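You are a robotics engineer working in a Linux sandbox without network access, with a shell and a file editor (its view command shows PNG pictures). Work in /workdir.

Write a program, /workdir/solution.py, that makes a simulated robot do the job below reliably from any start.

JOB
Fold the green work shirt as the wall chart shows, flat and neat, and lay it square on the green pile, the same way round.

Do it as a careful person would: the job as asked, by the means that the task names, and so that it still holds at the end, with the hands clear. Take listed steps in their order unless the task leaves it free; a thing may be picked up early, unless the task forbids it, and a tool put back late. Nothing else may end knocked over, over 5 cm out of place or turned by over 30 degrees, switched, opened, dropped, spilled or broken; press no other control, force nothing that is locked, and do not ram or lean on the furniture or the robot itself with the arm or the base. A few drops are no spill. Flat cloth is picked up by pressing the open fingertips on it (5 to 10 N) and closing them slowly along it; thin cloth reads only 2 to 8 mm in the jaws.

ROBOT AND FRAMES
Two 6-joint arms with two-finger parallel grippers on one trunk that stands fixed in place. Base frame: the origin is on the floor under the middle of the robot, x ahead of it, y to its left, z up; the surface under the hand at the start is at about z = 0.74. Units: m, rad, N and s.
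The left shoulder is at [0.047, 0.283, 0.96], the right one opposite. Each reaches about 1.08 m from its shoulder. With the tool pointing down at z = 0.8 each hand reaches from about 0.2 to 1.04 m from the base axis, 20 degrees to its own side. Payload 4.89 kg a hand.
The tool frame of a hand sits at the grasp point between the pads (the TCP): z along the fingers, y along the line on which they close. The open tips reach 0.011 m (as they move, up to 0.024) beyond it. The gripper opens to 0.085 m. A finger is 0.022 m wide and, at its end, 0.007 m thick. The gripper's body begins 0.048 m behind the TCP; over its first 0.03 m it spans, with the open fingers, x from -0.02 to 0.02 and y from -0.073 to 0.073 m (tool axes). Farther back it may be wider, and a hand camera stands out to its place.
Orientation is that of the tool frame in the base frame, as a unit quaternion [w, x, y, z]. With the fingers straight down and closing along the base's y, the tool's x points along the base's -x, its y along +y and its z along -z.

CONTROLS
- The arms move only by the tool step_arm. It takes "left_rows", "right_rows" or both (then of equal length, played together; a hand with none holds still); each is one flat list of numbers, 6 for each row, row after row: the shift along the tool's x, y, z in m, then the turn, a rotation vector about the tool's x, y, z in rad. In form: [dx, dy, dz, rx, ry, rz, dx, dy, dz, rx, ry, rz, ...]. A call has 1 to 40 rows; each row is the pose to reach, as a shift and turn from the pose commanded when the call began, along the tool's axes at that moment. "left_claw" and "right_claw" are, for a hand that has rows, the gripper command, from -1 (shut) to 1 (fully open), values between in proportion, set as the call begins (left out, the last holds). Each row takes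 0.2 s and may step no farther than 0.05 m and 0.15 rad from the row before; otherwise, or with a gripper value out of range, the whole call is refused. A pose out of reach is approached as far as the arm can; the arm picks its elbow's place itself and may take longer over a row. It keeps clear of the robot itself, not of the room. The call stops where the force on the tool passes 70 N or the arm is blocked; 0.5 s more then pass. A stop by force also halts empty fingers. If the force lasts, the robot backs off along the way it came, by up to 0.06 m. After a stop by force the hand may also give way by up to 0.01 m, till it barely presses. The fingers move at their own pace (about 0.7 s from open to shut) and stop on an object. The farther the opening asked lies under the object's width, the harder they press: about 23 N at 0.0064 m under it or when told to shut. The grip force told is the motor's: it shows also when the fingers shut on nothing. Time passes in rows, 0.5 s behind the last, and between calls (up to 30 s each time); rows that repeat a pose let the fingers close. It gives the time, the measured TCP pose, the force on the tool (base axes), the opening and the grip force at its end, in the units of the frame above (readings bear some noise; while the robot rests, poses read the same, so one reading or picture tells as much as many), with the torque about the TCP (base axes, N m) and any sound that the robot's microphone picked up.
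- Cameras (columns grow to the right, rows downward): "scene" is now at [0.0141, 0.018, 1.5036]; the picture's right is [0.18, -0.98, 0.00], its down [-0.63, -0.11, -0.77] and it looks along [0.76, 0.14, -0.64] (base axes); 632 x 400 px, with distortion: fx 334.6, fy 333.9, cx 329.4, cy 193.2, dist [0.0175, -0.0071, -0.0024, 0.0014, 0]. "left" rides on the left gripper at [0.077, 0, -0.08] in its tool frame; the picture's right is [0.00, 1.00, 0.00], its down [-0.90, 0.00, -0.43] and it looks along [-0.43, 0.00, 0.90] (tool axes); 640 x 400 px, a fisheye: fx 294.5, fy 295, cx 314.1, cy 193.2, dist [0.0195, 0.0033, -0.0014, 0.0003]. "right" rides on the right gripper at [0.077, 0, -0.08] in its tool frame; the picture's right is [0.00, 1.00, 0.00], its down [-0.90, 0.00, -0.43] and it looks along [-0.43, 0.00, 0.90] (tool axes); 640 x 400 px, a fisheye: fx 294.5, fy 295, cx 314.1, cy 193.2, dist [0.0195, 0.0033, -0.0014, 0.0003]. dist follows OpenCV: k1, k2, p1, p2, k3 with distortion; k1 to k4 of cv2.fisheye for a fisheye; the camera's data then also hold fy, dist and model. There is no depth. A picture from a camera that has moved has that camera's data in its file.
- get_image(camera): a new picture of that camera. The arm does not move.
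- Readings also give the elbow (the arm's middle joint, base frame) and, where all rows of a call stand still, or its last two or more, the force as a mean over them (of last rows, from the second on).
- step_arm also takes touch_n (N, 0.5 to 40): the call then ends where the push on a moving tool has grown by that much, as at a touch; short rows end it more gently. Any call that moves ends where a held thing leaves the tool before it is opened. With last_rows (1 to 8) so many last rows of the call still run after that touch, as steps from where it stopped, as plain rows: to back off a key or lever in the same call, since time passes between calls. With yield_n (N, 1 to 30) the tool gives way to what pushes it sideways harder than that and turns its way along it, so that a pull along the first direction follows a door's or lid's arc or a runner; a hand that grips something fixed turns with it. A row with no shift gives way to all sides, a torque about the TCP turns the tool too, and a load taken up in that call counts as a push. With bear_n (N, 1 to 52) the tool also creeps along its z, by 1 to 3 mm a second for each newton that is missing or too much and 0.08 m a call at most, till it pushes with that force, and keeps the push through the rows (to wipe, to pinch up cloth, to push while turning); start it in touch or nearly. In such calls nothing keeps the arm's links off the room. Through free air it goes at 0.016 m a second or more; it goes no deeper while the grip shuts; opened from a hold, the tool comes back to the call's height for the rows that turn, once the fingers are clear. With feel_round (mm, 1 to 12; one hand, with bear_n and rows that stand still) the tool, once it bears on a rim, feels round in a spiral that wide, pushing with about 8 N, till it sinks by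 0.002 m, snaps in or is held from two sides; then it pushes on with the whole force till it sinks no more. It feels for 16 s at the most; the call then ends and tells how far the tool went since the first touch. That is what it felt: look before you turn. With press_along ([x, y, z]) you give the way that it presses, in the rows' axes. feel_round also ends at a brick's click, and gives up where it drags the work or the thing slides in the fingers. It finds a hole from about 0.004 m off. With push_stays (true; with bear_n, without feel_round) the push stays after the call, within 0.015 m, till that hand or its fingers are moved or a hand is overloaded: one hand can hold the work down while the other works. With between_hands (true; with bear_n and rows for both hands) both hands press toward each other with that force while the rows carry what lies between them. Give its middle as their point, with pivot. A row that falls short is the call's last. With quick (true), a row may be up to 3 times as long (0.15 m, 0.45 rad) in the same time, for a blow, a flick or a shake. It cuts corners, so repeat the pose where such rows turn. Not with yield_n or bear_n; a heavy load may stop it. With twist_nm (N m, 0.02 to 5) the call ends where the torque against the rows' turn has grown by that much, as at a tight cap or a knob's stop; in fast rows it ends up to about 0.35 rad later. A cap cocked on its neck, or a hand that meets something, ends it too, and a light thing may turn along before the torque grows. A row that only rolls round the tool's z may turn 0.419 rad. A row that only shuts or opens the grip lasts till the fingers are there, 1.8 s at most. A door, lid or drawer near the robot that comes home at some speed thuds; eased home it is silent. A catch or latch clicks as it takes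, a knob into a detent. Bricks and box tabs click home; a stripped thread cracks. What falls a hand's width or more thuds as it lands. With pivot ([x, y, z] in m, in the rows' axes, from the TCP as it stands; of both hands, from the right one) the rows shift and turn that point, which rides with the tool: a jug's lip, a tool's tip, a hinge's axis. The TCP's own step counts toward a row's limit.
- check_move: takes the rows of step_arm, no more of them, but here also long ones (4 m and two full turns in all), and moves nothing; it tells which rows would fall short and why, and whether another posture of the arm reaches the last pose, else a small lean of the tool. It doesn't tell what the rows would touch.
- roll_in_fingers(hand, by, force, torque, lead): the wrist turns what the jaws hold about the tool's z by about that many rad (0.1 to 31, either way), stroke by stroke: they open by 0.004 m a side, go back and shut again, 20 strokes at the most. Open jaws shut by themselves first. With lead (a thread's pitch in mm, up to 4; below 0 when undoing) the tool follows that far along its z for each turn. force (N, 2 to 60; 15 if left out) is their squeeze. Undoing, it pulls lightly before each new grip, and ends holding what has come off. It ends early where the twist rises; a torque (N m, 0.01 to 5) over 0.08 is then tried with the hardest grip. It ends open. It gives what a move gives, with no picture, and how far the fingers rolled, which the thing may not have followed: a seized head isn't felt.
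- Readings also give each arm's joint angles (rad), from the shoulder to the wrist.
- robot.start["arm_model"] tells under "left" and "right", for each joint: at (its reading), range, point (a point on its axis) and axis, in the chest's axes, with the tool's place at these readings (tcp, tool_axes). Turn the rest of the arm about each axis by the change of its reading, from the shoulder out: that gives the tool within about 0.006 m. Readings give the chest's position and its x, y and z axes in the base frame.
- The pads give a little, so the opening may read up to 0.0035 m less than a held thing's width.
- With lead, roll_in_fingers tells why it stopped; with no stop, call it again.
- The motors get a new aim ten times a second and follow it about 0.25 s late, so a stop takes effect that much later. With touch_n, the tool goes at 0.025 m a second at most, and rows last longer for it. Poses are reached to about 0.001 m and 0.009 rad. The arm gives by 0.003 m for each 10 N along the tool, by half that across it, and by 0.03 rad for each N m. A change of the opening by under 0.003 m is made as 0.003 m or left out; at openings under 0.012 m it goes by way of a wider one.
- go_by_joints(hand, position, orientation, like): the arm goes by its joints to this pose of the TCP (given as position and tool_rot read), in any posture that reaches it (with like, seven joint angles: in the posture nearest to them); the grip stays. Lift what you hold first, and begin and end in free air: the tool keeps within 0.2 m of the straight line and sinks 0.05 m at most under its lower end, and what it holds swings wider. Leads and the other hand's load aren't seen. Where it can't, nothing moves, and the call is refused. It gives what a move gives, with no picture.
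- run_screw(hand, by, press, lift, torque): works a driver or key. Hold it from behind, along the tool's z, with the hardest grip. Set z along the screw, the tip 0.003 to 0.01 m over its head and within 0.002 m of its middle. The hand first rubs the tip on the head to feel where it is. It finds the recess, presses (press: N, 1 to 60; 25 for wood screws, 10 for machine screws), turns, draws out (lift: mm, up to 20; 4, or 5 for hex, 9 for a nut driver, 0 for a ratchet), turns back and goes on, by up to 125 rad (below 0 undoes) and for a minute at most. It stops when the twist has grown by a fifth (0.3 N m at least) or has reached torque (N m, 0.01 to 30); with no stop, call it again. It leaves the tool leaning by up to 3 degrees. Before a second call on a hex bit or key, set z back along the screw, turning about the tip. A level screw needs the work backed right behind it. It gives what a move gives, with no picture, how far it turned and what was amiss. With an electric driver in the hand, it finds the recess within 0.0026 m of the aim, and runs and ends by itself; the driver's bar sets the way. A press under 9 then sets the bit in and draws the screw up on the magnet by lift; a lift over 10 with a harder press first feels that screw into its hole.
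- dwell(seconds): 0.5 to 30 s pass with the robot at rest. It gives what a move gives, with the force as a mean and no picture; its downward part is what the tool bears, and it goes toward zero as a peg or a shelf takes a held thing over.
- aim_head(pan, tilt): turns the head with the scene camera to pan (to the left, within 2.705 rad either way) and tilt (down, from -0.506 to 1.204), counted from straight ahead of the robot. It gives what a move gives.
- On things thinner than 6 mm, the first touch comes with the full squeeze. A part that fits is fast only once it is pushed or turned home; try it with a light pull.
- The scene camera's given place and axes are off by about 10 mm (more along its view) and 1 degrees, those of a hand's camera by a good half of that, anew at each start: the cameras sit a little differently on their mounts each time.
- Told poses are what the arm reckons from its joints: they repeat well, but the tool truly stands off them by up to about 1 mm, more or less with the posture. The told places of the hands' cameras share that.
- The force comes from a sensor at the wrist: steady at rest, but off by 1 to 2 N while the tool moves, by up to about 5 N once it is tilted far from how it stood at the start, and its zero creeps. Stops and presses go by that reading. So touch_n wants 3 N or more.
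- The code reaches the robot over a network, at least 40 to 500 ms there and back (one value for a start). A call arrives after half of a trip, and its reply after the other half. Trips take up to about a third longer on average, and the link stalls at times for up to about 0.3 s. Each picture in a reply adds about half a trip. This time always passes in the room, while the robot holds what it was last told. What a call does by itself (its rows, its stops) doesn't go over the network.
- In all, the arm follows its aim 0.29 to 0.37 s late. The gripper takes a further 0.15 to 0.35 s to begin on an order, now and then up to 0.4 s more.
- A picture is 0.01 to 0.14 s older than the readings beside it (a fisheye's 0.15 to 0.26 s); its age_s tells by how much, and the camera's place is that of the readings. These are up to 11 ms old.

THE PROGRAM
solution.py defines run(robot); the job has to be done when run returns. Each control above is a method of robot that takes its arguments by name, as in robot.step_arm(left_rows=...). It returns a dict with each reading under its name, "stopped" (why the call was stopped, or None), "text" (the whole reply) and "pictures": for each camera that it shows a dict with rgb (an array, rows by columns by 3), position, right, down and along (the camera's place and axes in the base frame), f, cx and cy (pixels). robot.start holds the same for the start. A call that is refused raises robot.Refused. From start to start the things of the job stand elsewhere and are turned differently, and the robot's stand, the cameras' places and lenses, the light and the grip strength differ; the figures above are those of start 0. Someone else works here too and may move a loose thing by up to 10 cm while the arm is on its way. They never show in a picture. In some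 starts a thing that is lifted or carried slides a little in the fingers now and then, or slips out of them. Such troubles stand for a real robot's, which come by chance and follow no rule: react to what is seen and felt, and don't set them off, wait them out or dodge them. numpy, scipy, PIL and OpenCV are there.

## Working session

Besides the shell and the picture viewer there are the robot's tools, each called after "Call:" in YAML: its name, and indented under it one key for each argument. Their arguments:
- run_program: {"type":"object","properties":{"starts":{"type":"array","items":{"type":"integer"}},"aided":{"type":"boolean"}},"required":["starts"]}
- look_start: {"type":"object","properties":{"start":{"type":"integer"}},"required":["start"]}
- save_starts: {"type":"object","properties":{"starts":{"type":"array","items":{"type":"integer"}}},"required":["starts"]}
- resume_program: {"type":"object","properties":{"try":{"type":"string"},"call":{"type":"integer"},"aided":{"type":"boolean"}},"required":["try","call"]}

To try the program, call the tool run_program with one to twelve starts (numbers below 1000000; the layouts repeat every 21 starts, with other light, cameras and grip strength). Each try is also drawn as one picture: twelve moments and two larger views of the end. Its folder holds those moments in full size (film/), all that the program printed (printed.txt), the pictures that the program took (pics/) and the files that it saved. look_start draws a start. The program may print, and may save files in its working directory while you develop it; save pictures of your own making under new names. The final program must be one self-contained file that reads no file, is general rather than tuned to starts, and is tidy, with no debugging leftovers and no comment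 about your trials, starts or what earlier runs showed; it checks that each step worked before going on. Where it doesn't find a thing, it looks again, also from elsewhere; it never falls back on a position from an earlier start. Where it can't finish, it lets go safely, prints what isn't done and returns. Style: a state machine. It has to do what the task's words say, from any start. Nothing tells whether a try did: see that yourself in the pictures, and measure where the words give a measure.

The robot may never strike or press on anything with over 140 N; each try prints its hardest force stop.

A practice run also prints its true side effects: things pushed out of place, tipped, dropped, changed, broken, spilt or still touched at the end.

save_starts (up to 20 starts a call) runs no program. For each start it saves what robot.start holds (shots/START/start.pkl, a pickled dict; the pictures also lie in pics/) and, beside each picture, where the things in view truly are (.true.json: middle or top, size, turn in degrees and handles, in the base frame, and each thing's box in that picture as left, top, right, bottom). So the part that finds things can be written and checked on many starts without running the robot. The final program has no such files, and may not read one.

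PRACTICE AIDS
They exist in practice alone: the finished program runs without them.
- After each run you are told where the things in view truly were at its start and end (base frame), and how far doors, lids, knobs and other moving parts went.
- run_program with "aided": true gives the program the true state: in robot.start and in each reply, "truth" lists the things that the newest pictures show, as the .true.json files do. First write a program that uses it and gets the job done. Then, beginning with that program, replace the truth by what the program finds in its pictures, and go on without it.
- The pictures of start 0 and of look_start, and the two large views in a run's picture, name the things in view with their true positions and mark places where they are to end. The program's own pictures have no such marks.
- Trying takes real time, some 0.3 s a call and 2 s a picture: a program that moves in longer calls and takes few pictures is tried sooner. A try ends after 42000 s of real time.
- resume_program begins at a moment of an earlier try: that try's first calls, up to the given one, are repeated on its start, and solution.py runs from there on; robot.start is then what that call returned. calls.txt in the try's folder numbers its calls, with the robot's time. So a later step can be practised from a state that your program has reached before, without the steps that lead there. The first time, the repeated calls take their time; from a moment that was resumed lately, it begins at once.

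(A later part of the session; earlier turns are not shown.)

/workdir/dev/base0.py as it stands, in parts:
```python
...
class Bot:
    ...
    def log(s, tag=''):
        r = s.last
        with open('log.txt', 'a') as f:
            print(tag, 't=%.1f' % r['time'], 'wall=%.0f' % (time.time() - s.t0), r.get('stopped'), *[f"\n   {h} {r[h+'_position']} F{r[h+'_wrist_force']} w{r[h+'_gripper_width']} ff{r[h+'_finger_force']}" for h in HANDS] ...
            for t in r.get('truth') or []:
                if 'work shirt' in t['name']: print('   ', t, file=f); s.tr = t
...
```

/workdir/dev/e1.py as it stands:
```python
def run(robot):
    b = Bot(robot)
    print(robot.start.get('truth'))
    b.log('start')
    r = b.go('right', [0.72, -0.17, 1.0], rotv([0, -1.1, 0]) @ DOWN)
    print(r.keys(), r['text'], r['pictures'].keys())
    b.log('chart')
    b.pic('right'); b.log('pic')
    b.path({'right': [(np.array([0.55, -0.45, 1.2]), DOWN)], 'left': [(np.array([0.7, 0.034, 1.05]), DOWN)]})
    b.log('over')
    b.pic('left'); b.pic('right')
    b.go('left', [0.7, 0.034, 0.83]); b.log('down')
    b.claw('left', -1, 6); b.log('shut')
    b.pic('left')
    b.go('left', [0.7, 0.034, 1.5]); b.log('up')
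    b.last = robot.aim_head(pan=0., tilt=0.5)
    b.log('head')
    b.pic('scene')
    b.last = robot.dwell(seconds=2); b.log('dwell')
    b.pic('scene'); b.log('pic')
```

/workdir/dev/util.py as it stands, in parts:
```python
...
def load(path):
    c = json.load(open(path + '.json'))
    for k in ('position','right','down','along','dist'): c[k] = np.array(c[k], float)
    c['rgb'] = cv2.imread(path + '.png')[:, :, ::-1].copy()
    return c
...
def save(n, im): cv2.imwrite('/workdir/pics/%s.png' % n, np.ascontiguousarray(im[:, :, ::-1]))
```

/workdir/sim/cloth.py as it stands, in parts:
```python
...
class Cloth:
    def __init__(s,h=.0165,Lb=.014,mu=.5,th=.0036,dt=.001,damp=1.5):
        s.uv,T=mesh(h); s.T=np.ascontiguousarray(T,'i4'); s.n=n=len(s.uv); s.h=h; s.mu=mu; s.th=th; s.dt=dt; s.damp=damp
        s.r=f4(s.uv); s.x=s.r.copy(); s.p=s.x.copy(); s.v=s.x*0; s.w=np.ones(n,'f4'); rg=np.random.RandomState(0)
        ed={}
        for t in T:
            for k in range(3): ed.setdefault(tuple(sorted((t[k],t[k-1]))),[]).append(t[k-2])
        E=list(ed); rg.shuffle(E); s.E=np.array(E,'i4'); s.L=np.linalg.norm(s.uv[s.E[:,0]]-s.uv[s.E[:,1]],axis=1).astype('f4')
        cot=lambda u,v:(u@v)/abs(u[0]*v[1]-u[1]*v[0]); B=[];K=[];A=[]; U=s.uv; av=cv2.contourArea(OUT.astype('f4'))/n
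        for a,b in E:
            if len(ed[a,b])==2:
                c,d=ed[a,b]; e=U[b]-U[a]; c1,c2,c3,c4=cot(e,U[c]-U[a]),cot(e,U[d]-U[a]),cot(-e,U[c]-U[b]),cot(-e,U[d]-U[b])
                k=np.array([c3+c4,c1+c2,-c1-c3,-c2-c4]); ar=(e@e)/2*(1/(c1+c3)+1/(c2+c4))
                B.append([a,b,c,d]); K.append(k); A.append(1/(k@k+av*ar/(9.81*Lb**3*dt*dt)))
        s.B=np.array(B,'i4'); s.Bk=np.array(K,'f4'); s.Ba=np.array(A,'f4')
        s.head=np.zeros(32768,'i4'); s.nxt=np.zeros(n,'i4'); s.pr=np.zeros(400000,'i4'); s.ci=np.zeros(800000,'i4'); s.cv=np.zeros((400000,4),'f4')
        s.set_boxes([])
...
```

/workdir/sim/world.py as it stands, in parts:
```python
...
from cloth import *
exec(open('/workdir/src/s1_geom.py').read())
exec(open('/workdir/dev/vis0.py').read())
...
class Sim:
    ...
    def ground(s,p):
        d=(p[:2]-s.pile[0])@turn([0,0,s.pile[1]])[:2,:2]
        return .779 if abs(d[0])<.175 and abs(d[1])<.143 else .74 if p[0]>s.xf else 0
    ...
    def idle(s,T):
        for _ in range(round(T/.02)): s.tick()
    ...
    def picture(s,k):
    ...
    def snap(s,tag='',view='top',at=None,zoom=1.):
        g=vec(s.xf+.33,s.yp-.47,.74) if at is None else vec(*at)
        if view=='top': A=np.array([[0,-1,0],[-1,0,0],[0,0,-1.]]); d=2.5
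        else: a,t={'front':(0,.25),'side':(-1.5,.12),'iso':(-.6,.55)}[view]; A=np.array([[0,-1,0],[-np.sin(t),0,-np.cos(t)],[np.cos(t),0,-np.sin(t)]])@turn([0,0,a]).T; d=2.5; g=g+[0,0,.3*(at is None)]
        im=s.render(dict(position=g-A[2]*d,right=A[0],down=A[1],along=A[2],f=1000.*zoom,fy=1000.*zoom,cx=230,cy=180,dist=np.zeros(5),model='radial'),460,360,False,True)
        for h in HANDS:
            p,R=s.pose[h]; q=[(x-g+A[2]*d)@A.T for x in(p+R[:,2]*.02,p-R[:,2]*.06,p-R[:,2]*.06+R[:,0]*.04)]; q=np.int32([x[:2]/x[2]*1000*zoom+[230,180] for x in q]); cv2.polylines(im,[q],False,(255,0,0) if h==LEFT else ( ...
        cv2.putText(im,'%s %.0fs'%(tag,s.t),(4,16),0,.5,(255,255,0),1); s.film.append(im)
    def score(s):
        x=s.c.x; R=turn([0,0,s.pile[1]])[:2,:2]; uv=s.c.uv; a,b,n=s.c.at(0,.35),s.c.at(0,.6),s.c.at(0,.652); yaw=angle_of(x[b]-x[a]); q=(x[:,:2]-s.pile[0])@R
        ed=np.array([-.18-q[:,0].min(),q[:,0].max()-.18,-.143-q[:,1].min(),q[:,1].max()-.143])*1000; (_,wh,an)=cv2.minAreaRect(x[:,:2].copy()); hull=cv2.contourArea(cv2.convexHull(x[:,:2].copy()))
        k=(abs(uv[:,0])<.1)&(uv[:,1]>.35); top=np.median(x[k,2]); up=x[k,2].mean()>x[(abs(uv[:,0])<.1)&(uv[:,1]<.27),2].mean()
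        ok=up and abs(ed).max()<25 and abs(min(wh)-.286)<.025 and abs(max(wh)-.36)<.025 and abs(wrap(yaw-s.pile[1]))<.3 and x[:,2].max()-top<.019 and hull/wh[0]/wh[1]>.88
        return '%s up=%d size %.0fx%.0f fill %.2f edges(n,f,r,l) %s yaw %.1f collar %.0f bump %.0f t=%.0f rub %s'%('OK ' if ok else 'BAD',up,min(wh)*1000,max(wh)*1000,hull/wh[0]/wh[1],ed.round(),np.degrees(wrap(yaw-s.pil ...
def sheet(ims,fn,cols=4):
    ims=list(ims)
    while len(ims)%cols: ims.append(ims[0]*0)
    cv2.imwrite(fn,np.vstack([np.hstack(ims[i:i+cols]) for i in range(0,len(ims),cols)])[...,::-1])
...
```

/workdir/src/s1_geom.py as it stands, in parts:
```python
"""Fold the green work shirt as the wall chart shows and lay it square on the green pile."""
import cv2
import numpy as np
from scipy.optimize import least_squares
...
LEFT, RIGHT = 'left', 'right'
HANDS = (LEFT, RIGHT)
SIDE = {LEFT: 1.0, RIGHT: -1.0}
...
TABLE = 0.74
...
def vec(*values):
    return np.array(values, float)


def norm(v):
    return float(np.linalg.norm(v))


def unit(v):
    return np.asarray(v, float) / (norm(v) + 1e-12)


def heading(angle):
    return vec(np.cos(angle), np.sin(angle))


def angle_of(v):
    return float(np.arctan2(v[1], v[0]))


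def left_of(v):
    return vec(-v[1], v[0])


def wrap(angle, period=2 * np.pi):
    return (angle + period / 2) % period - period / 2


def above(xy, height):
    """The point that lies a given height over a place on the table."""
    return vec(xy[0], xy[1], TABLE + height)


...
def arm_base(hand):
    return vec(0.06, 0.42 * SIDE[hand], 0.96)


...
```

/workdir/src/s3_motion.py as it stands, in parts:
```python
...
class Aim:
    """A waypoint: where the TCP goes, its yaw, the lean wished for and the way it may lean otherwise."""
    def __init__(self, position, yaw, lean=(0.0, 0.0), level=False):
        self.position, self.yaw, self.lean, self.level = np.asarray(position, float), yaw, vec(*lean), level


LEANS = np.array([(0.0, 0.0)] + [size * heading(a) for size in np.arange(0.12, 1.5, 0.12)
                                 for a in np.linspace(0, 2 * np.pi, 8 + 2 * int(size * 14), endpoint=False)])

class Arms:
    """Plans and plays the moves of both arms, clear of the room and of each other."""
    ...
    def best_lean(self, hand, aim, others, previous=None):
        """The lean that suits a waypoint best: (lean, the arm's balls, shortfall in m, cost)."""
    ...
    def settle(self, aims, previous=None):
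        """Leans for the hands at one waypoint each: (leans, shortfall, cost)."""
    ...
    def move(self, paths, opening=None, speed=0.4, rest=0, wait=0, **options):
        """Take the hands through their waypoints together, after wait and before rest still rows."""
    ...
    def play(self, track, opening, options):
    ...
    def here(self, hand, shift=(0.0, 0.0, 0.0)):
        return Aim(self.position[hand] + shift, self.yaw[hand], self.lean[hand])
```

View /workdir/pics/a.png

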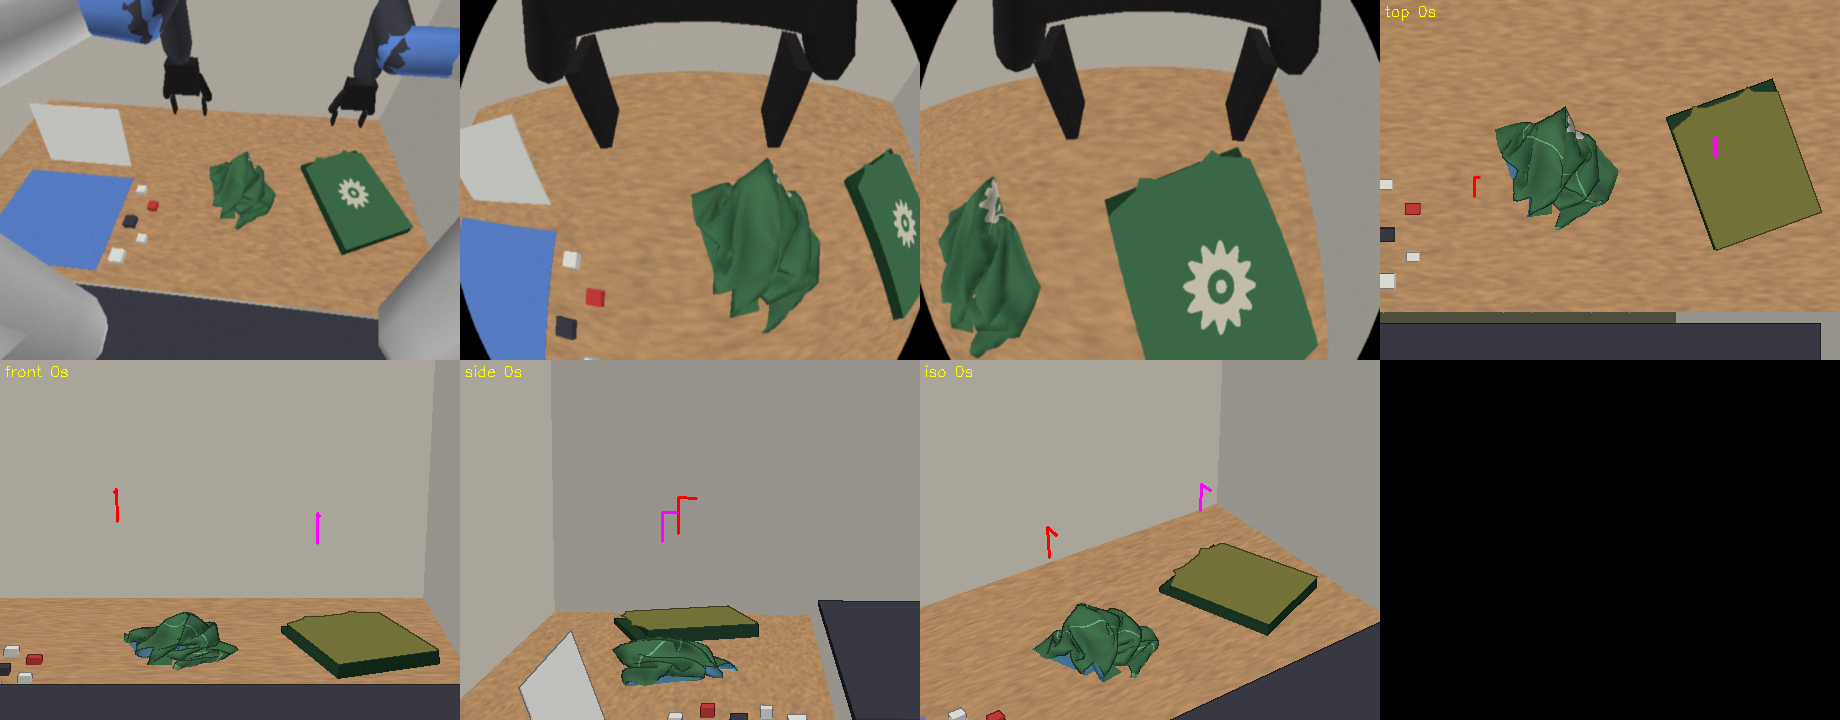

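```bash
cd /workdir; grep -n "bear" dev/e1.py dev/e2.py; grep -v "name" runs/004_start3/log.txt | grep -v "w0.085" | cut -c1-110 | head -40; for n in 0 10 15 14 ; do echo == $n; grep -A2 "^at\|^shut" runs/005_start$n/log.txt | grep -v "^--" | awk '/^(at|shut)/{printf "\n%s %s ",$1,$2} /0\.76[0-9]*\] F/{printf "| %s z%s Fz%s %s %s ",$1,$4,$7,$8,$9}'; done
```

```text
dev/e2.py:10:    b.last = b.r.step_arm(**{h + '_rows': [0.] * 6 * 3}, bear_n=7); b.log('bear')
dev/e2.py:11:    b.last = b.r.step_arm(**{h + '_rows': [0.] * 6 * 1, h + '_claw': -1}, bear_n=7); b.log('shut')
== 0

at t=7.5 | left z0.7691] Fz5.2] w0.0456 ff0.8 
shut t=10.0 
at t=20.6 | right z0.7664] Fz1.5] w0.0452 ff0.4 
shut t=23.6 | right z0.767] Fz7.2] w0.0072 ff15.9 
at t=40.0 
shut t=42.0 == 10

at t=6.4 | left z0.7673] Fz5.9] w0.046 ff1.0 
shut t=13.2 | left z0.7688] Fz5.7] w0.0077 ff11.2 
at t=24.2 | right z0.7681] Fz10.0] w0.046 ff2.9 
shut t=31.0 
at t=45.8 
shut t=47.8 == 15

at t=7.1 | left z0.7672] Fz6.1] w0.0456 ff0.7 
shut t=10.8 | left z0.7689] Fz6.3] w0.006 ff22.6 
at t=20.6 | right z0.7644] Fz1.4] w0.0452 ff0.2 
shut t=22.6 | right z0.7664] Fz4.4] w0.0064 ff2.9 
at t=37.4 | left z0.7663] Fz0.5] w0.0452 ff0.1 
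shut t=40.0 | left z0.7669] Fz1.3] w0.0029 ff29.0 
at t=58.1 | left z0.7678] Fz7.2] w0.0456 ff1.1 | right z0.767] Fz5.4] w0.0456 ff0.9 
shut t=64.9 | left z0.769] Fz5.7] w0.0036 ff8.4 | right z0.7689] Fz6.4] w0.0072 ff11.4 == 14

at t=7.2 | left z0.769] Fz4.8] w0.0456 ff0.5 
shut t=9.9 
at t=20.0 | right z0.7672] Fz0.7] w0.0452 ff0.1 
shut t=24.5 | right z0.7664] Fz5.3] w0.0024 ff28.9 
at t=40.0 | left z0.7653] Fz1.2] w0.0448 ff0.1 
shut t=45.9 | left z0.7665] Fz6.2] w0.0044 ff5.8 
at t=65.0 | left z0.7694] Fz9.4] w0.046 ff2.1 | right z0.7673] Fz3.4] w0.0456 ff0.9 
shut t=70.8 | right z0.7693] Fz7.3] w0.006 ff20.3 grep: runs/004_start3/log.txt: No such file or directory
```

```bash
cd /workdir; python - <<'E'
import re,glob
G={.707: 0, .698: 1, .615: 2, .572: 3, .642: 0, .591: 1, .555: 2, .682: 3, .648: 0, .67: 1, .71: 2, .722: 3}
out=[]
for f in glob.glob('runs/005*/log.txt'):
    t=open(f).read(); g=G[float(re.search(r"centre': \[([0-9.]+)",t).group(1))]
    B=re.findall(r"^(\w+) .*?t=([0-9.]+) .*?\n +left \[.*?, ([0-9.]+)\] F.*? w([0-9.]+) ff([0-9.]+) \n +right \[.*?, ([0-9.]+)\] F.*? w([0-9.]+) ff([0-9.]+)",t,re.M)
    s=''
    for i,b in enumerate(B):
        if b[0]=='shut':
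            for o in(2,5):
                if float(b[o])<.785 : s+=' [%.1fs z%.1f w%.1f %.0fN -> w%.1f %.0fN]'%(float(b[1])-float(B[i-1][1]),float(b[o])*1000-740,float(b[o+1])*1000,float(b[o+2]),float(B[i+1][o+1])*1000,float(B[i+1][o+2]))
    out.append('g%d %s %s'%(g,f[9:16],s))
print('\n'.join(sorted(out)))
E
cat runs/004_start3/printed.txt | cut -c1-120 | grep -v "name\|w0.085" | head -24
```

```text
g0 start0/  [2.5s z30.9 w7.6 14N -> w6.4 11N] [3.0s z27.0 w7.2 16N -> w6.0 13N]
g0 start14  [2.7s z30.8 w7.6 16N -> w6.8 14N] [4.5s z26.4 w2.4 29N -> w2.4 29N] [5.9s z26.5 w4.4 6N -> w4.4 6N] [5.8s z32.2 w2.8 11N -> w0.0 0N] [5.8s z29.3 w6.0 20N -> w6.0 19N]
g0 start6/  [2.7s z30.8 w6.4 17N -> w5.2 30N] [3.0s z27.0 w3.5 30N -> w3.5 30N] [5.8s z26.7 w5.5 3N -> w3.5 30N] [5.9s z33.9 w6.7 16N -> w0.0 24N] [5.9s z28.5 w8.4 22N -> w8.1 21N]
g1 start15  [3.7s z28.9 w6.0 23N -> w5.6 22N] [2.0s z26.4 w6.4 3N -> w3.6 29N] [2.6s z26.9 w2.9 29N -> w2.9 29N] [6.8s z29.0 w3.6 8N -> w0.0 23N] [6.8s z28.9 w7.2 11N -> w6.0 8N]
g1 start3/  [3.2s z30.1 w6.8 16N -> w6.0 14N] [1.9s z26.6 w3.2 6N -> w2.9 5N] [3.6s z27.3 w3.6 24N -> w3.6 25N] [6.8s z30.5 w6.8 12N -> w2.3 25N] [6.8s z28.5 w6.8 18N -> w0.0 0N]
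g1 start7/  [6.4s z30.4 w6.9 16N -> w6.0 15N] [2.3s z28.4 w5.1 5N -> w2.7 36N] [1.7s z26.7 w2.7 35N -> w2.7 35N] [2.8s z31.7 w7.5 24N -> w0.0 28N] [2.8s z30.0 w7.2 21N -> w0.0 28N]
g2 start10  [6.8s z28.8 w7.7 11N -> w7.3 9N] [6.8s z31.3 w7.9 11N -> w7.3 9N]
g2 start16  [6.6s z28.2 w6.8 12N -> w6.5 12N] [2.4s z27.1 w4.8 3N -> w4.8 3N] [2.4s z25.8 w4.1 5N -> w3.6 5N] [1.8s z28.3 w6.5 16N -> w2.7 25N] [1.8s z31.7 w5.6 12N -> w4.4 25N]
g2 start4/  [6.6s z31.3 w8.0 13N -> w7.3 10N] [2.7s z28.3 w7.3 19N -> w7.3 19N] [1.9s z26.9 w7.3 3N -> w2.8 24N]
g3 start13  [3.8s z31.1 w4.5 43N -> w4.0 44N] [6.6s z27.7 w2.0 1N -> w0.0 36N]
g3 start19  [3.3s z29.1 w4.8 43N -> w4.8 43N] [2.9s z27.1 w1.1 43N -> w0.9 43N] [1.9s z27.3 w2.4 14N -> w2.4 13N] [6.7s z27.6 w2.9 10N -> w2.4 9N] [6.7s z28.2 w4.0 43N -> w4.0 43N]
g3 start5/  [2.5s z31.1 w4.8 30N -> w4.3 30N] [6.6s z27.6 w1.6 2N -> w0.8 0N] [1.9s z37.3 w3.2 4N -> w0.0 24N]
CLOCK 1798420536.2374344
variant 0
shut t=11.3 wall=198 None 
   left [0.6983, -0.039, 0.8551] F[0.4, 0.1, 1.1] w0.0072 ff12.7 
lifted t=15.1 wall=301 None 
   left [0.5813, -0.0814, 1.6597] F[-4.4, 0.3, -2.1] w0.0064 ff11.2 
hang t=15.1 wall=311 None 
   left [0.5813, -0.0814, 1.6597] F[-4.4, 0.3, -2.1] w0.0064 ff11.2 
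L 0.5307
laid t=19.9 wall=428 None 
   left [0.5794, 0.2183, 1.0103] F[-1.9, -0.7, 0.0] w0.0064 ff10.6 
seen t=19.9 wall=453 None 
   left [0.5794, 0.2183, 1.0103] F[-1.9, -0.7, 0.0] w0.0064 ff10.6 
tip [ 0.63675  -0.062125] [0.53857382 0.84257833]
at t=23.6 wall=512 None 
   left [0.5794, 0.2182, 1.0099] F[-1.3, -0.1, -1.0] w0.0064 ff10.5 
   right [0.6489, -0.0443, 0.7722] F[0.5, 0.0, 0.2] w0.0452 ff0.1
bear t=25.2 wall=543 None 
   left [0.5793, 0.2182, 1.01] F[-1.5, -0.2, -0.8] w0.0064 ff10.3 
   right [0.6491, -0.0443, 0.7669] F[-0.4, 0.3, 1.7] w0.0452 ff0.1
shut t=31.2 wall=678 None 
   left [0.5792, 0.2182, 1.01] F[-1.4, 0.1, -0.9] w0.0064 ff10.4 
   right [0.6494, -0.0444, 0.7677] F[0.8, 0.1, 7.0] w0.0048 ff5.8
let go t=35.2 wall=796 None 
```

```bash
cd /workdir/src; cat >> s1_geom.py <<'E'


class Room:
    """The table's edges, the walls and the strip that is free to work on."""

    def __init__(self):
        self.front, self.back, self.wall = 0.0, 2.0, -2.0
        self.left, self.right, self.tall = 2.0, -2.0, 2.0

    def clearance(self, points):
        """Distance of points from the table, what stands on it, the walls and the robot's own stand."""
        x, y, z = points[..., 0], points[..., 1], points[..., 2]
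        floor = TABLE + 0.04 * (y < self.right + 0.03) + 0.025 * (y > self.left - 0.03)
        sign = np.stack([self.tall - y, self.front + 0.4 - x, z - TABLE - 0.23])
        stand = np.stack([x - 0.17, z - 0.8])
        return np.min([z - floor, self.back - x, y - self.wall, np.hypot(x, y) - 0.1,
                       np.linalg.norm(np.maximum(sign, 0), axis=0),
                       np.linalg.norm(np.maximum(stand, 0), axis=0)], axis=0)
E
cat >> s3_motion.py <<'E'

    def choose_yaws(self, paths):
        """Half turns of the hands make no difference to a pinch: pick those that suit these waypoints."""
        choices = []
        for hand, path in paths.items():
            first = wrap(path[0].yaw - self.yaw[hand], np.pi) + self.yaw[hand] - path[0].yaw
            scored = []
            for extra in first + np.pi * np.arange(-2, 3):
                if abs(path[0].yaw + extra - angle_of(path[0].position - arm_base(hand))) < 3.6:
                    cost = sum(self.best_lean(hand, aim.turned(extra), None)[3] for aim in path)
                    scored.append((cost + 0.04 * abs(path[0].yaw + extra - self.yaw[hand]), extra))
            choices.append(sorted(scored)[:2])
        best = None
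        for choice in itertools.product(*choices):
            extras = {hand: extra for hand, (_, extra) in zip(paths, choice)}
            results = [self.settle({hand: aim.turned(extras[hand]) for hand, aim in zip(paths, aims)})
                       for aims in zip(*paths.values())]
            cost = sum(r[2] for r in results) + sum(0.04 * abs(paths[hand][0].yaw + extra - self.yaw[hand])
                                                    for hand, extra in extras.items())
            if best is None or cost < best[0]:
                best = cost, max(r[1] for r in results), extras
        return best

    def pinch(self, spots, opening=0.045):
        """Press the open fingertips on the cloth at these waypoints and shut them."""
        def over(aim, height):
            return Aim(aim.position + [0, 0, height], aim.yaw, aim.lean, level=True)
        self.move({hand: [over(aim, 0.09), over(aim, 0.025), over(aim, 0.006)] for hand, aim in spots.items()},
                  {hand: opening for hand in spots}, speed=0.55)
        still = {hand: [(self.position[hand], self.yaw[hand], self.lean[hand])] for hand in spots}
        self.play(still, {hand: 0.0 for hand in spots}, dict(bear_n=6.5))
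E
python - <<'E'
s=open('/workdir/src/s3_motion.py').read()
s=s.replace('''vec(*lean), level
''','''vec(*lean), level

    def turned(self, angle):
        return Aim(self.position, self.yaw + angle, self.lean, self.level)
''')
open('/workdir/src/s3_motion.py','w').write(s)
s=open('/workdir/src/s1_geom.py').read()
s=s.replace('import cv2\n','import itertools\n\nimport cv2\n'); open('/workdir/src/s1_geom.py','w').write(s)
E
cd ../sim; cat > x0.py <<'E'
from world import *
exec(open('/workdir/src/s3_motion.py').read())
def setup(n,**k):
    s=Sim(n,**k); r=Room(); r.front,r.back,r.wall,r.left,r.tall=s.xf,s.xf+.8,s.yw,s.yp,s.yp+.15
    r.right=s.pile[0][1]+.143*np.cos(s.pile[1])+.18*abs(np.sin(s.pile[1])); return s,r,Arms(s,r)
def flat(s,o,u,up=1):
    c=s.c; w=-left_of(u)*up; c.x[:,:2]=o+c.uv[:,1:]*u+c.uv[:,:1]*w; c.x[:,2]=.79; c.v[:]=0; s.quiet=0; s.idle(1.5)
def P(s,a,l):
    c=s.c; k=np.argsort(np.hypot(*(c.uv-[a,l]).T))[:5]; A=np.c_[c.uv[k]-[a,l],np.ones(5)]; return np.linalg.lstsq(A,c.x[k,:2],rcond=None)[0][2]
def Z(s,p): return s.ground(p)-TABLE+.027
def go(arms,paths,n=1,opening=.045,**k):
    cost,short,ex=arms.choose_yaws(paths); paths={h:[a.turned(ex[h]) for a in p] for h,p in paths.items()}
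    if short>.002: print('short %.3f'%short)
    arms.pinch({h:p[0] for h,p in paths.items()},opening); return {h:p[1:] for h,p in paths.items()}
def rel(arms,hs,back=(0,0)):
    arms.move({h:[arms.here(h,(*back,.01)),arms.here(h,(*back,.12))] for h in hs},{h:.05 for h in hs},wait=4,speed=.3)
E
cat > x1.py <<'E'
from x0 import *
n=int(sys.argv[1]); s,r,arms=setup(n,par=eval(sys.argv[2]) if len(sys.argv)>2 else {})
flat(s,vec(r.front+.27,r.left-.03),vec(0,-1)); s.snap('flat')
H,S=P(s,-.143,.02),P(s,-.143,.61); d=norm(H-S); y=r.left-.05; X=r.front+.06
xs=min(X+.52,.97)
pa={h:[Aim(above(p,Z(s,p)),np.pi/2,level=True),Aim(above(p,.15),np.pi/2),Aim(above([xs,q],.57),np.pi/2),Aim(above([xs-.08,q],.45),np.pi/2),Aim(above([X+.06,q],.07),np.pi/2),Aim(above([X,q],Z(s,vec(X,q))+.012),np.pi/2)] for h,p,q in((LEFT,H,y),(RIGHT,S,y-d))}
pa=go(arms,pa); arms.move({h:p[:2] for h,p in pa.items()},rest=2); s.snap('hang','front'); s.snap('hang','side')
arms.move({h:p[2:] for h,p in pa.items()},speed=.24); s.snap('laid'); rel(arms,HANDS,(-.01,0)); s.snap('rel')
# second side
f0,f1=P(s,-.143,0),P(s,-.143,.62); u=unit(f1-f0); w=left_of(u); o=f0+w*.28
def arc(p,ths,lean=.6,end=0.):
    t=(p-o)@u; R=(p-o)@w; out=[Aim(above(p,Z(s,p)),angle_of(w)-np.pi/2,level=True)]
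    for th in ths:
        q=o+u*t+w*(R*np.cos(th)+end*th/np.pi); out.append(Aim(above(q,max(Z(s,q)+.016,.015+.85*R*np.sin(th))),out[0].yaw,w*lean*(th/np.pi)**2))
    return out
ths=np.linspace(0,np.pi,7)[1:]
pa=go(arms,{LEFT:arc(P(s,.215,.02),ths),RIGHT:arc(P(s,.325,.475),ths)})
arms.move({h:p[:3] for h,p in pa.items()},speed=.24); s.snap('mid','side',(*o,.8),2)
arms.move({h:p[3:] for h,p in pa.items()},speed=.24); s.snap('end'); rel(arms,HANDS,-w*.03); s.snap('side2',at=(*(f0+u*.33+w*.14),.74),zoom=1.5)
# hem up
m=(P(s,-.143,0)+P(s,.143,0))/2; u=unit(P(s,0,.6)-P(s,0,0)); w=left_of(u); top=P(s,0,.652)+u*.013; o2=top-u*.352; best=None
for sg in(1,-1):
    pa={}
    for h in HANDS:
        p=m+u*.022+w*.118*sg*SIDE[h]; R=(o2-p)@u; out=[Aim(above(p,Z(s,p)),angle_of(u)-np.pi/2,level=True)]
        for th in ths:
            q=p+u*(R-R*np.cos(th)); out.append(Aim(above(q,max(Z(s,q)+.025,.015+.8*R*np.sin(th))),out[0].yaw,-u*.6*(th/np.pi)**2))
        pa[h]=out
    c=arms.choose_yaws(pa)[0]
    if best is None or c<best[0]: best=c,sg,pa
pa=go(arms,best[2]); arms.move({h:p[:3] for h,p in pa.items()},speed=.24); s.snap('mid','iso'); arms.move({h:p[3:] for h,p in pa.items()},speed=.24); rel(arms,HANDS,u*.03); s.snap('hem',at=(*(top-u*.18),.74),zoom=2)
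# turn over
sg=best[1]; m=top-u*.085; tg=vec(r.front+.45,(r.left+r.right)/2); pa={}
for h in HANDS:
    p=m+w*.118*sg*SIDE[h]; y0=angle_of(u)-np.pi/2; y1=y0+sg*np.pi/2; q=tg+[0,.118*SIDE[h]]; dd=vec(1,0)*(-sg)
    pa[h]=[Aim(above(p,Z(s,p)+.01),y0,level=True),Aim(above(p-u*.1,.25),y0),Aim(above(q-dd*.3,.36),y1),Aim(above(q-dd*.05,.08),y1),Aim(above(q,.05),y1)]
pa=go(arms,pa); arms.move({h:p[:2] for h,p in pa.items()}); s.snap('hang','iso'); arms.move({h:p[2:] for h,p in pa.items()},speed=.24); rel(arms,HANDS); s.snap('over',at=(*(tg-dd*.1),.74),zoom=2)
print(s.score(),s.warn); sheet(s.film,'/workdir/pics/a.png')
E
time python x1.py 16
```

```text
BAD up=1 size 256x297 fill 0.94 edges(n,f,r,l) [-250.  178. -472.  504.] yaw -13.2 collar 470 bump 42 t=54 rub 0.0 ['overstretch 1 @24.8']
real	0m14.612s
user	0m14.518s
sys	0m0.164s
```

View /workdir/pics/a.png

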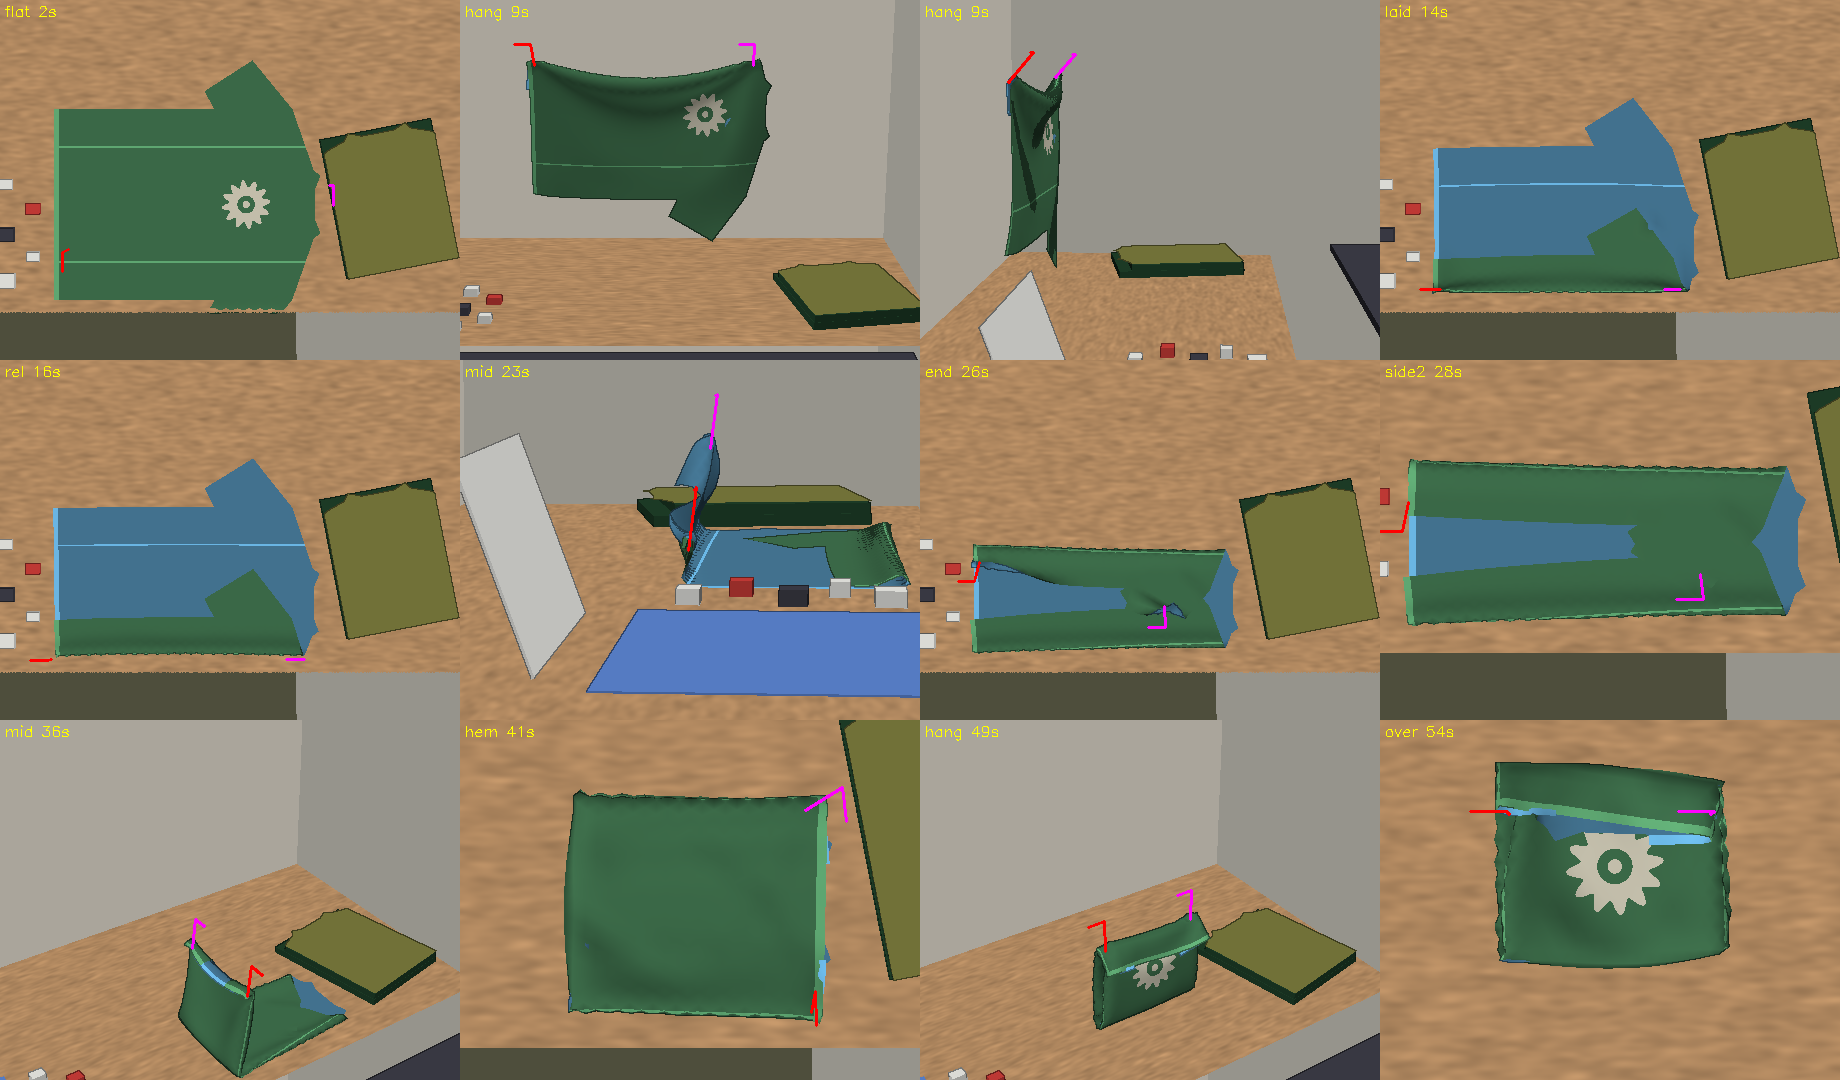

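```bash
cd /workdir/sim; sed -i 's/def __init__(s,h=.0165,Lb=.014,mu=.5,th=.0036,dt=.001,damp=1.5)/def __init__(s,h=.0165,Lb=.02,mu=.5,th=.0036,dt=.000667,damp=1.5)/' cloth.py; rm /tmp/heap*
python - <<'E'
s=open('x1.py').read().split('# turn over')[0].replace('u*.352','u*.375').replace('w*.28\n','w*.29\n')
open('x1.py','w').write(s+"np.save('/tmp/pack.npy',s.c.x-[*(top-u*.18),0,0]); print(s.score(),s.warn)\n")
E
python x1.py 16
cat > x2.py <<'E'
from x0 import *
film=[]
def start(n,**k):
    s,r,arms=setup(n,**k); c=s.c; c.x[:]=np.load('/tmp/pack.npy')+[r.front+.21,r.left-.4,0,0]; s.quiet=0; s.idle(.5); s.film=film; return s,r,arms
def corners(s):
    x=s.c.x; return x[:,0].min(),x[:,0].max(),x[:,1].min(),x[:,1].max()
def pose(s):
    a,b=P(s,0,.36),P(s,0,.6); return angle_of(b-a)
def F(s,u,v): return s.pile[0]+u*heading(s.pile[1])+v*left_of(heading(s.pile[1]))
def V1(n,close,direct=True):
    s,r,arms=start(n); x0,x1,y0,y1=corners(s); pa={}; e=heading(s.pile[1])
    for h,x in((LEFT,x0+.025),(RIGHT,x1-.025)):
        p=vec(x,y1-.025); w=(x1-x0)/2-.025; v=w*SIDE[h]; Y=close-np.pi/2+s.pile[1]
        pa[h]=[Aim(above(p,.035),close,level=True),Aim(above(p+[0,-.08],.22),close),Aim(above(F(s,.2,v),.42),Y),Aim(above(F(s,.16,v),.36),Y),Aim(above(F(s,-.1,v),.11),Y),Aim(above(F(s,-.155,v),.085),Y)]
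    pa=go(arms,pa); arms.move({h:p[:2] for h,p in pa.items()},speed=.3); s.snap('hang','side',(*F(s,0,0),.95),1.7); arms.move({h:p[2:4] for h,p in pa.items()},speed=.24); s.snap('hang','side',(*F(s,0,0),.95),1.7); arms.move({h:p[4:] for h,p in pa.items()},speed=.2); rel(arms,HANDS)
    s.snap('V1',at=(*s.pile[0],.74),zoom=2); s.snap('V1','iso',at=(*s.pile[0],.78),zoom=2); print(s.score(),s.warn)
def V3(n,close):
    s,r,arms=start(n); x0,x1,y0,y1=corners(s); p=vec((x0+x1)/2,y1-.025); Y=close-np.pi/2+s.pile[1]; v=0
    pa={RIGHT:[Aim(above(p,.035),close,level=True),Aim(above(p+[0,-.08],.22),close),Aim(above(F(s,.2,v),.42),Y),Aim(above(F(s,.16,v),.36),Y),Aim(above(F(s,-.1,v),.11),Y),Aim(above(F(s,-.155,v),.085),Y)]}
    pa=go(arms,pa); arms.move({h:p[:2] for h,p in pa.items()},speed=.3); s.snap('hang','front',(*F(s,0,0),.95),1.7); arms.move({h:p[2:4] for h,p in pa.items()},speed=.24); s.snap('hang','iso',(*F(s,0,0),.95),1.7); arms.move({h:p[4:] for h,p in pa.items()},speed=.2); rel(arms,[RIGHT])
    s.snap('V3',at=(*s.pile[0],.74),zoom=2); s.snap('V3','iso',at=(*s.pile[0],.78),zoom=2); print(s.score(),s.warn)
if __name__=='__main__':
    V1(7,0.); V1(7,np.pi/2); V3(7,0.); V3(7,np.pi/2); sheet(film,'/workdir/pics/a.png')
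E
time python x2.py
```

```text
BAD up=0 size 288x349 fill 0.94 edges(n,f,r,l) [  11.  -39. -327.  413.] yaw -99.5 collar 209 bump 47 t=41 rub 0.0 []
BAD up=1 size 320x326 fill 0.91 edges(n,f,r,l) [ 49. -83.  38.  -5.] yaw -3.0 collar -21 bump 28 t=16 rub 0.0 []
BAD up=0 size 278x393 fill 0.79 edges(n,f,r,l) [   9.   49. -106.  131.] yaw 37.1 collar 180 bump 49 t=17 rub 0.0 ['overstretch 1 @4.6', 'overstretch 2 @4.7', 'overstretch 3 @4.8']
BAD up=1 size 284x314 fill 0.90 edges(n,f,r,l) [  5. -44.  27. -23.] yaw -0.8 collar -21 bump 73 t=17 rub 0.0 []
BAD up=1 size 304x309 fill 0.78 edges(n,f,r,l) [  6. -53.  -5.  22.] yaw 6.9 collar 35 bump 68 t=17 rub 0.0 []
real	0m28.605s
user	0m28.637s
sys	0m0.148s
```

View /workdir/pics/a.png

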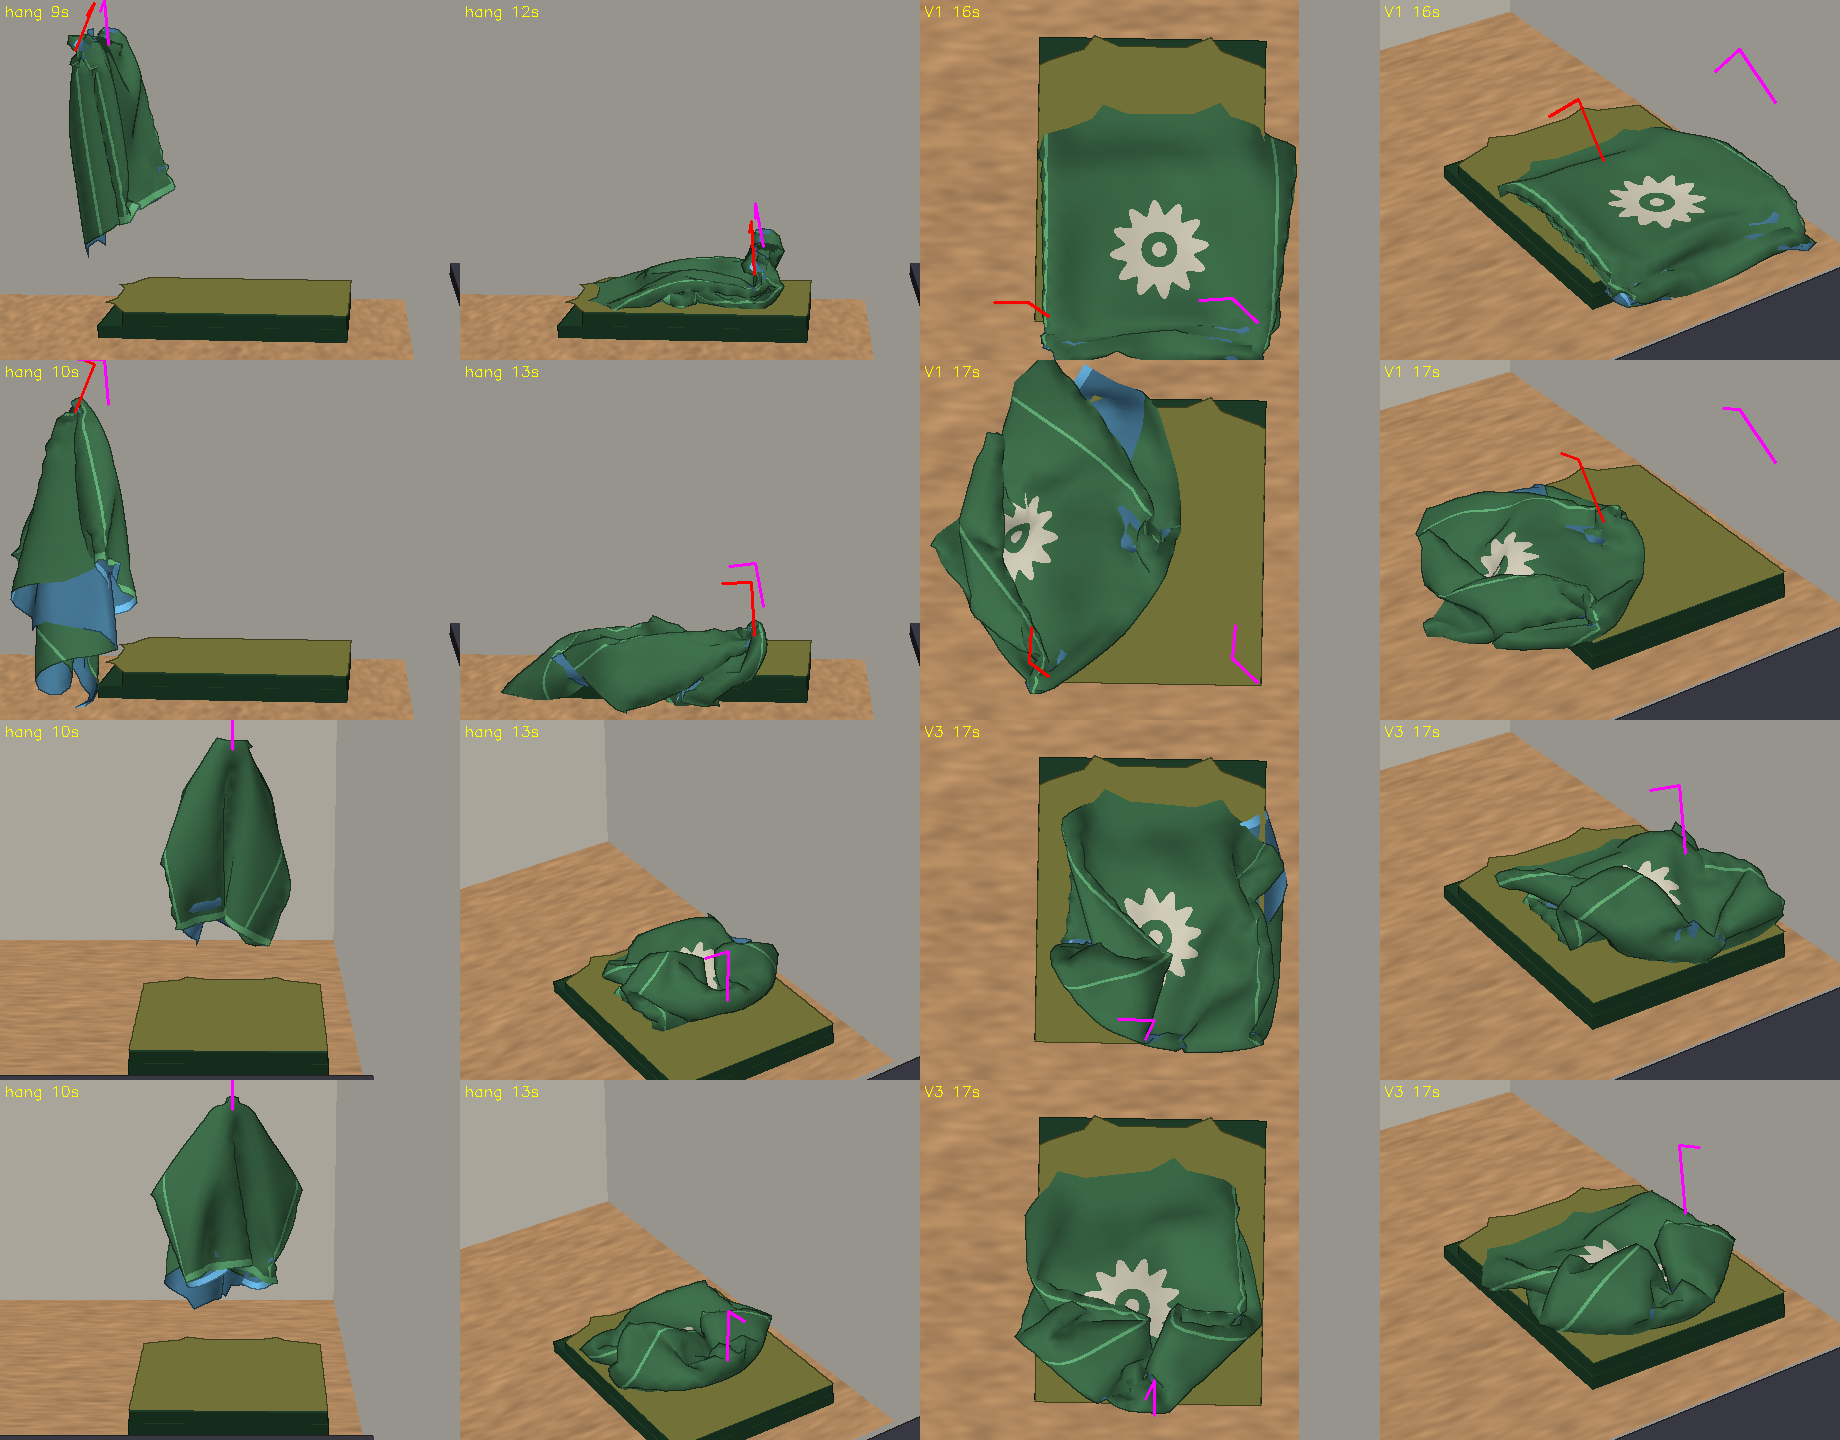

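```bash
cd /workdir/sim; cat > x3.py <<'E'
from x0 import *
film=[]
def rp(s,cam,real=None):
    im=s.picture(cam)['rgb'] if real is None else cv2.imread(real)[...,::-1]
    film.append(cv2.resize(np.ascontiguousarray(im if cam=='scene' else im[::-1,::-1]),(380,240),interpolation=cv2.INTER_AREA))
for Lb in (.012,.02,.03):
    s,r,arms=setup(15,par=dict(Lb=Lb),seed=3); yc=r.left-.32; x0=.37; X=.59; s.head=[0,.6]
    p=P(s,0.01,.525); arms.pinch({LEFT:Aim(above(p,.027),0)}); arms.move({LEFT:[arms.here(LEFT,(0,0,.1)),Aim([X,yc-.13,1.45],0)],RIGHT:[Aim([X-.03,yc-.4,1.1],0)]*2},rest=2)
    arms.move({LEFT:[Aim([X,yc-.13,1.38],0),Aim([X,yc+.17,1.12],0)]},speed=.25); arms.move({RIGHT:[Aim([X-.03,yc-.3,1.1],0)]}); rp(s,'right')
    p=P(s,.222,.016); arms.pinch({RIGHT:Aim(above(p,.027),1.)}); e={h:Aim([x0+.1,yc+SIDE[h]*.265,1.3],-SIDE[h]*.9) for h in HANDS}
    arms.move({h:[e[h]] for h in HANDS},rest=2); rp(s,'scene')
    arms.move({h:[Aim([x0,e[h].position[1],1.22],e[h].yaw),Aim([x0+.47,e[h].position[1],.8],e[h].yaw)] for h in HANDS},speed=.25); rel(arms,[LEFT]); arms.move({LEFT:[Aim([x0+.17,yc+.1,1.2],0)]},{LEFT:.085}); rp(s,'left')
    arms.pinch({LEFT:Aim(above(P(s,-.222,.016),.027),-.5)}); e={h:Aim([x0+.1,yc+SIDE[h]*.228,1.58],-SIDE[h]*.7) for h in HANDS}
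    arms.move({h:[arms.here(h,(0,0,.2)),e[h]] for h in HANDS},rest=3); rp(s,'scene')
    arms.move({h:[Aim([x0-.02,e[h].position[1],1.5],e[h].yaw),Aim([.97,e[h].position[1],.79],e[h].yaw)] for h in HANDS},speed=.25); rel(arms,HANDS); arms.move({LEFT:[Aim([.58,yc+.12,1.29],0)],RIGHT:[Aim([.51,yc-.24,1.25],0)]},{LEFT:.085}); rp(s,'left'); print(s.warn)
for n,c in(('010','right'),('015','scene'),('020','left'),('026','scene'),('032','left')): rp(s,c,f'/workdir/runs/005_start15/pics/{n}_{c}.png')
sheet(film,'/workdir/pics/a.png',5)
E
time python x3.py
```

```text
['overstretch 1 @15.8', 'overstretch 2 @15.8', 'overstretch 4 @15.8']
['overstretch 2 @15.4', 'overstretch 3 @15.4', 'right presses hard @15.9']Traceback (most recent call last):
  File "/workdir/sim/x3.py", line 11, in <module>
    arms.move({h:[e[h]] for h in HANDS},rest=2); rp(s,'scene')
    ~~~~~~~~~^^^^^^^^^^^^^^^^^^^^^^^^^^^^^^^^^^
  File "<string>", line 111, in move
  File "<string>", line 139, in play
x0.Trouble: the held thing left the tool

real	0m58.477s
user	0m58.367s
sys	0m0.174s
```

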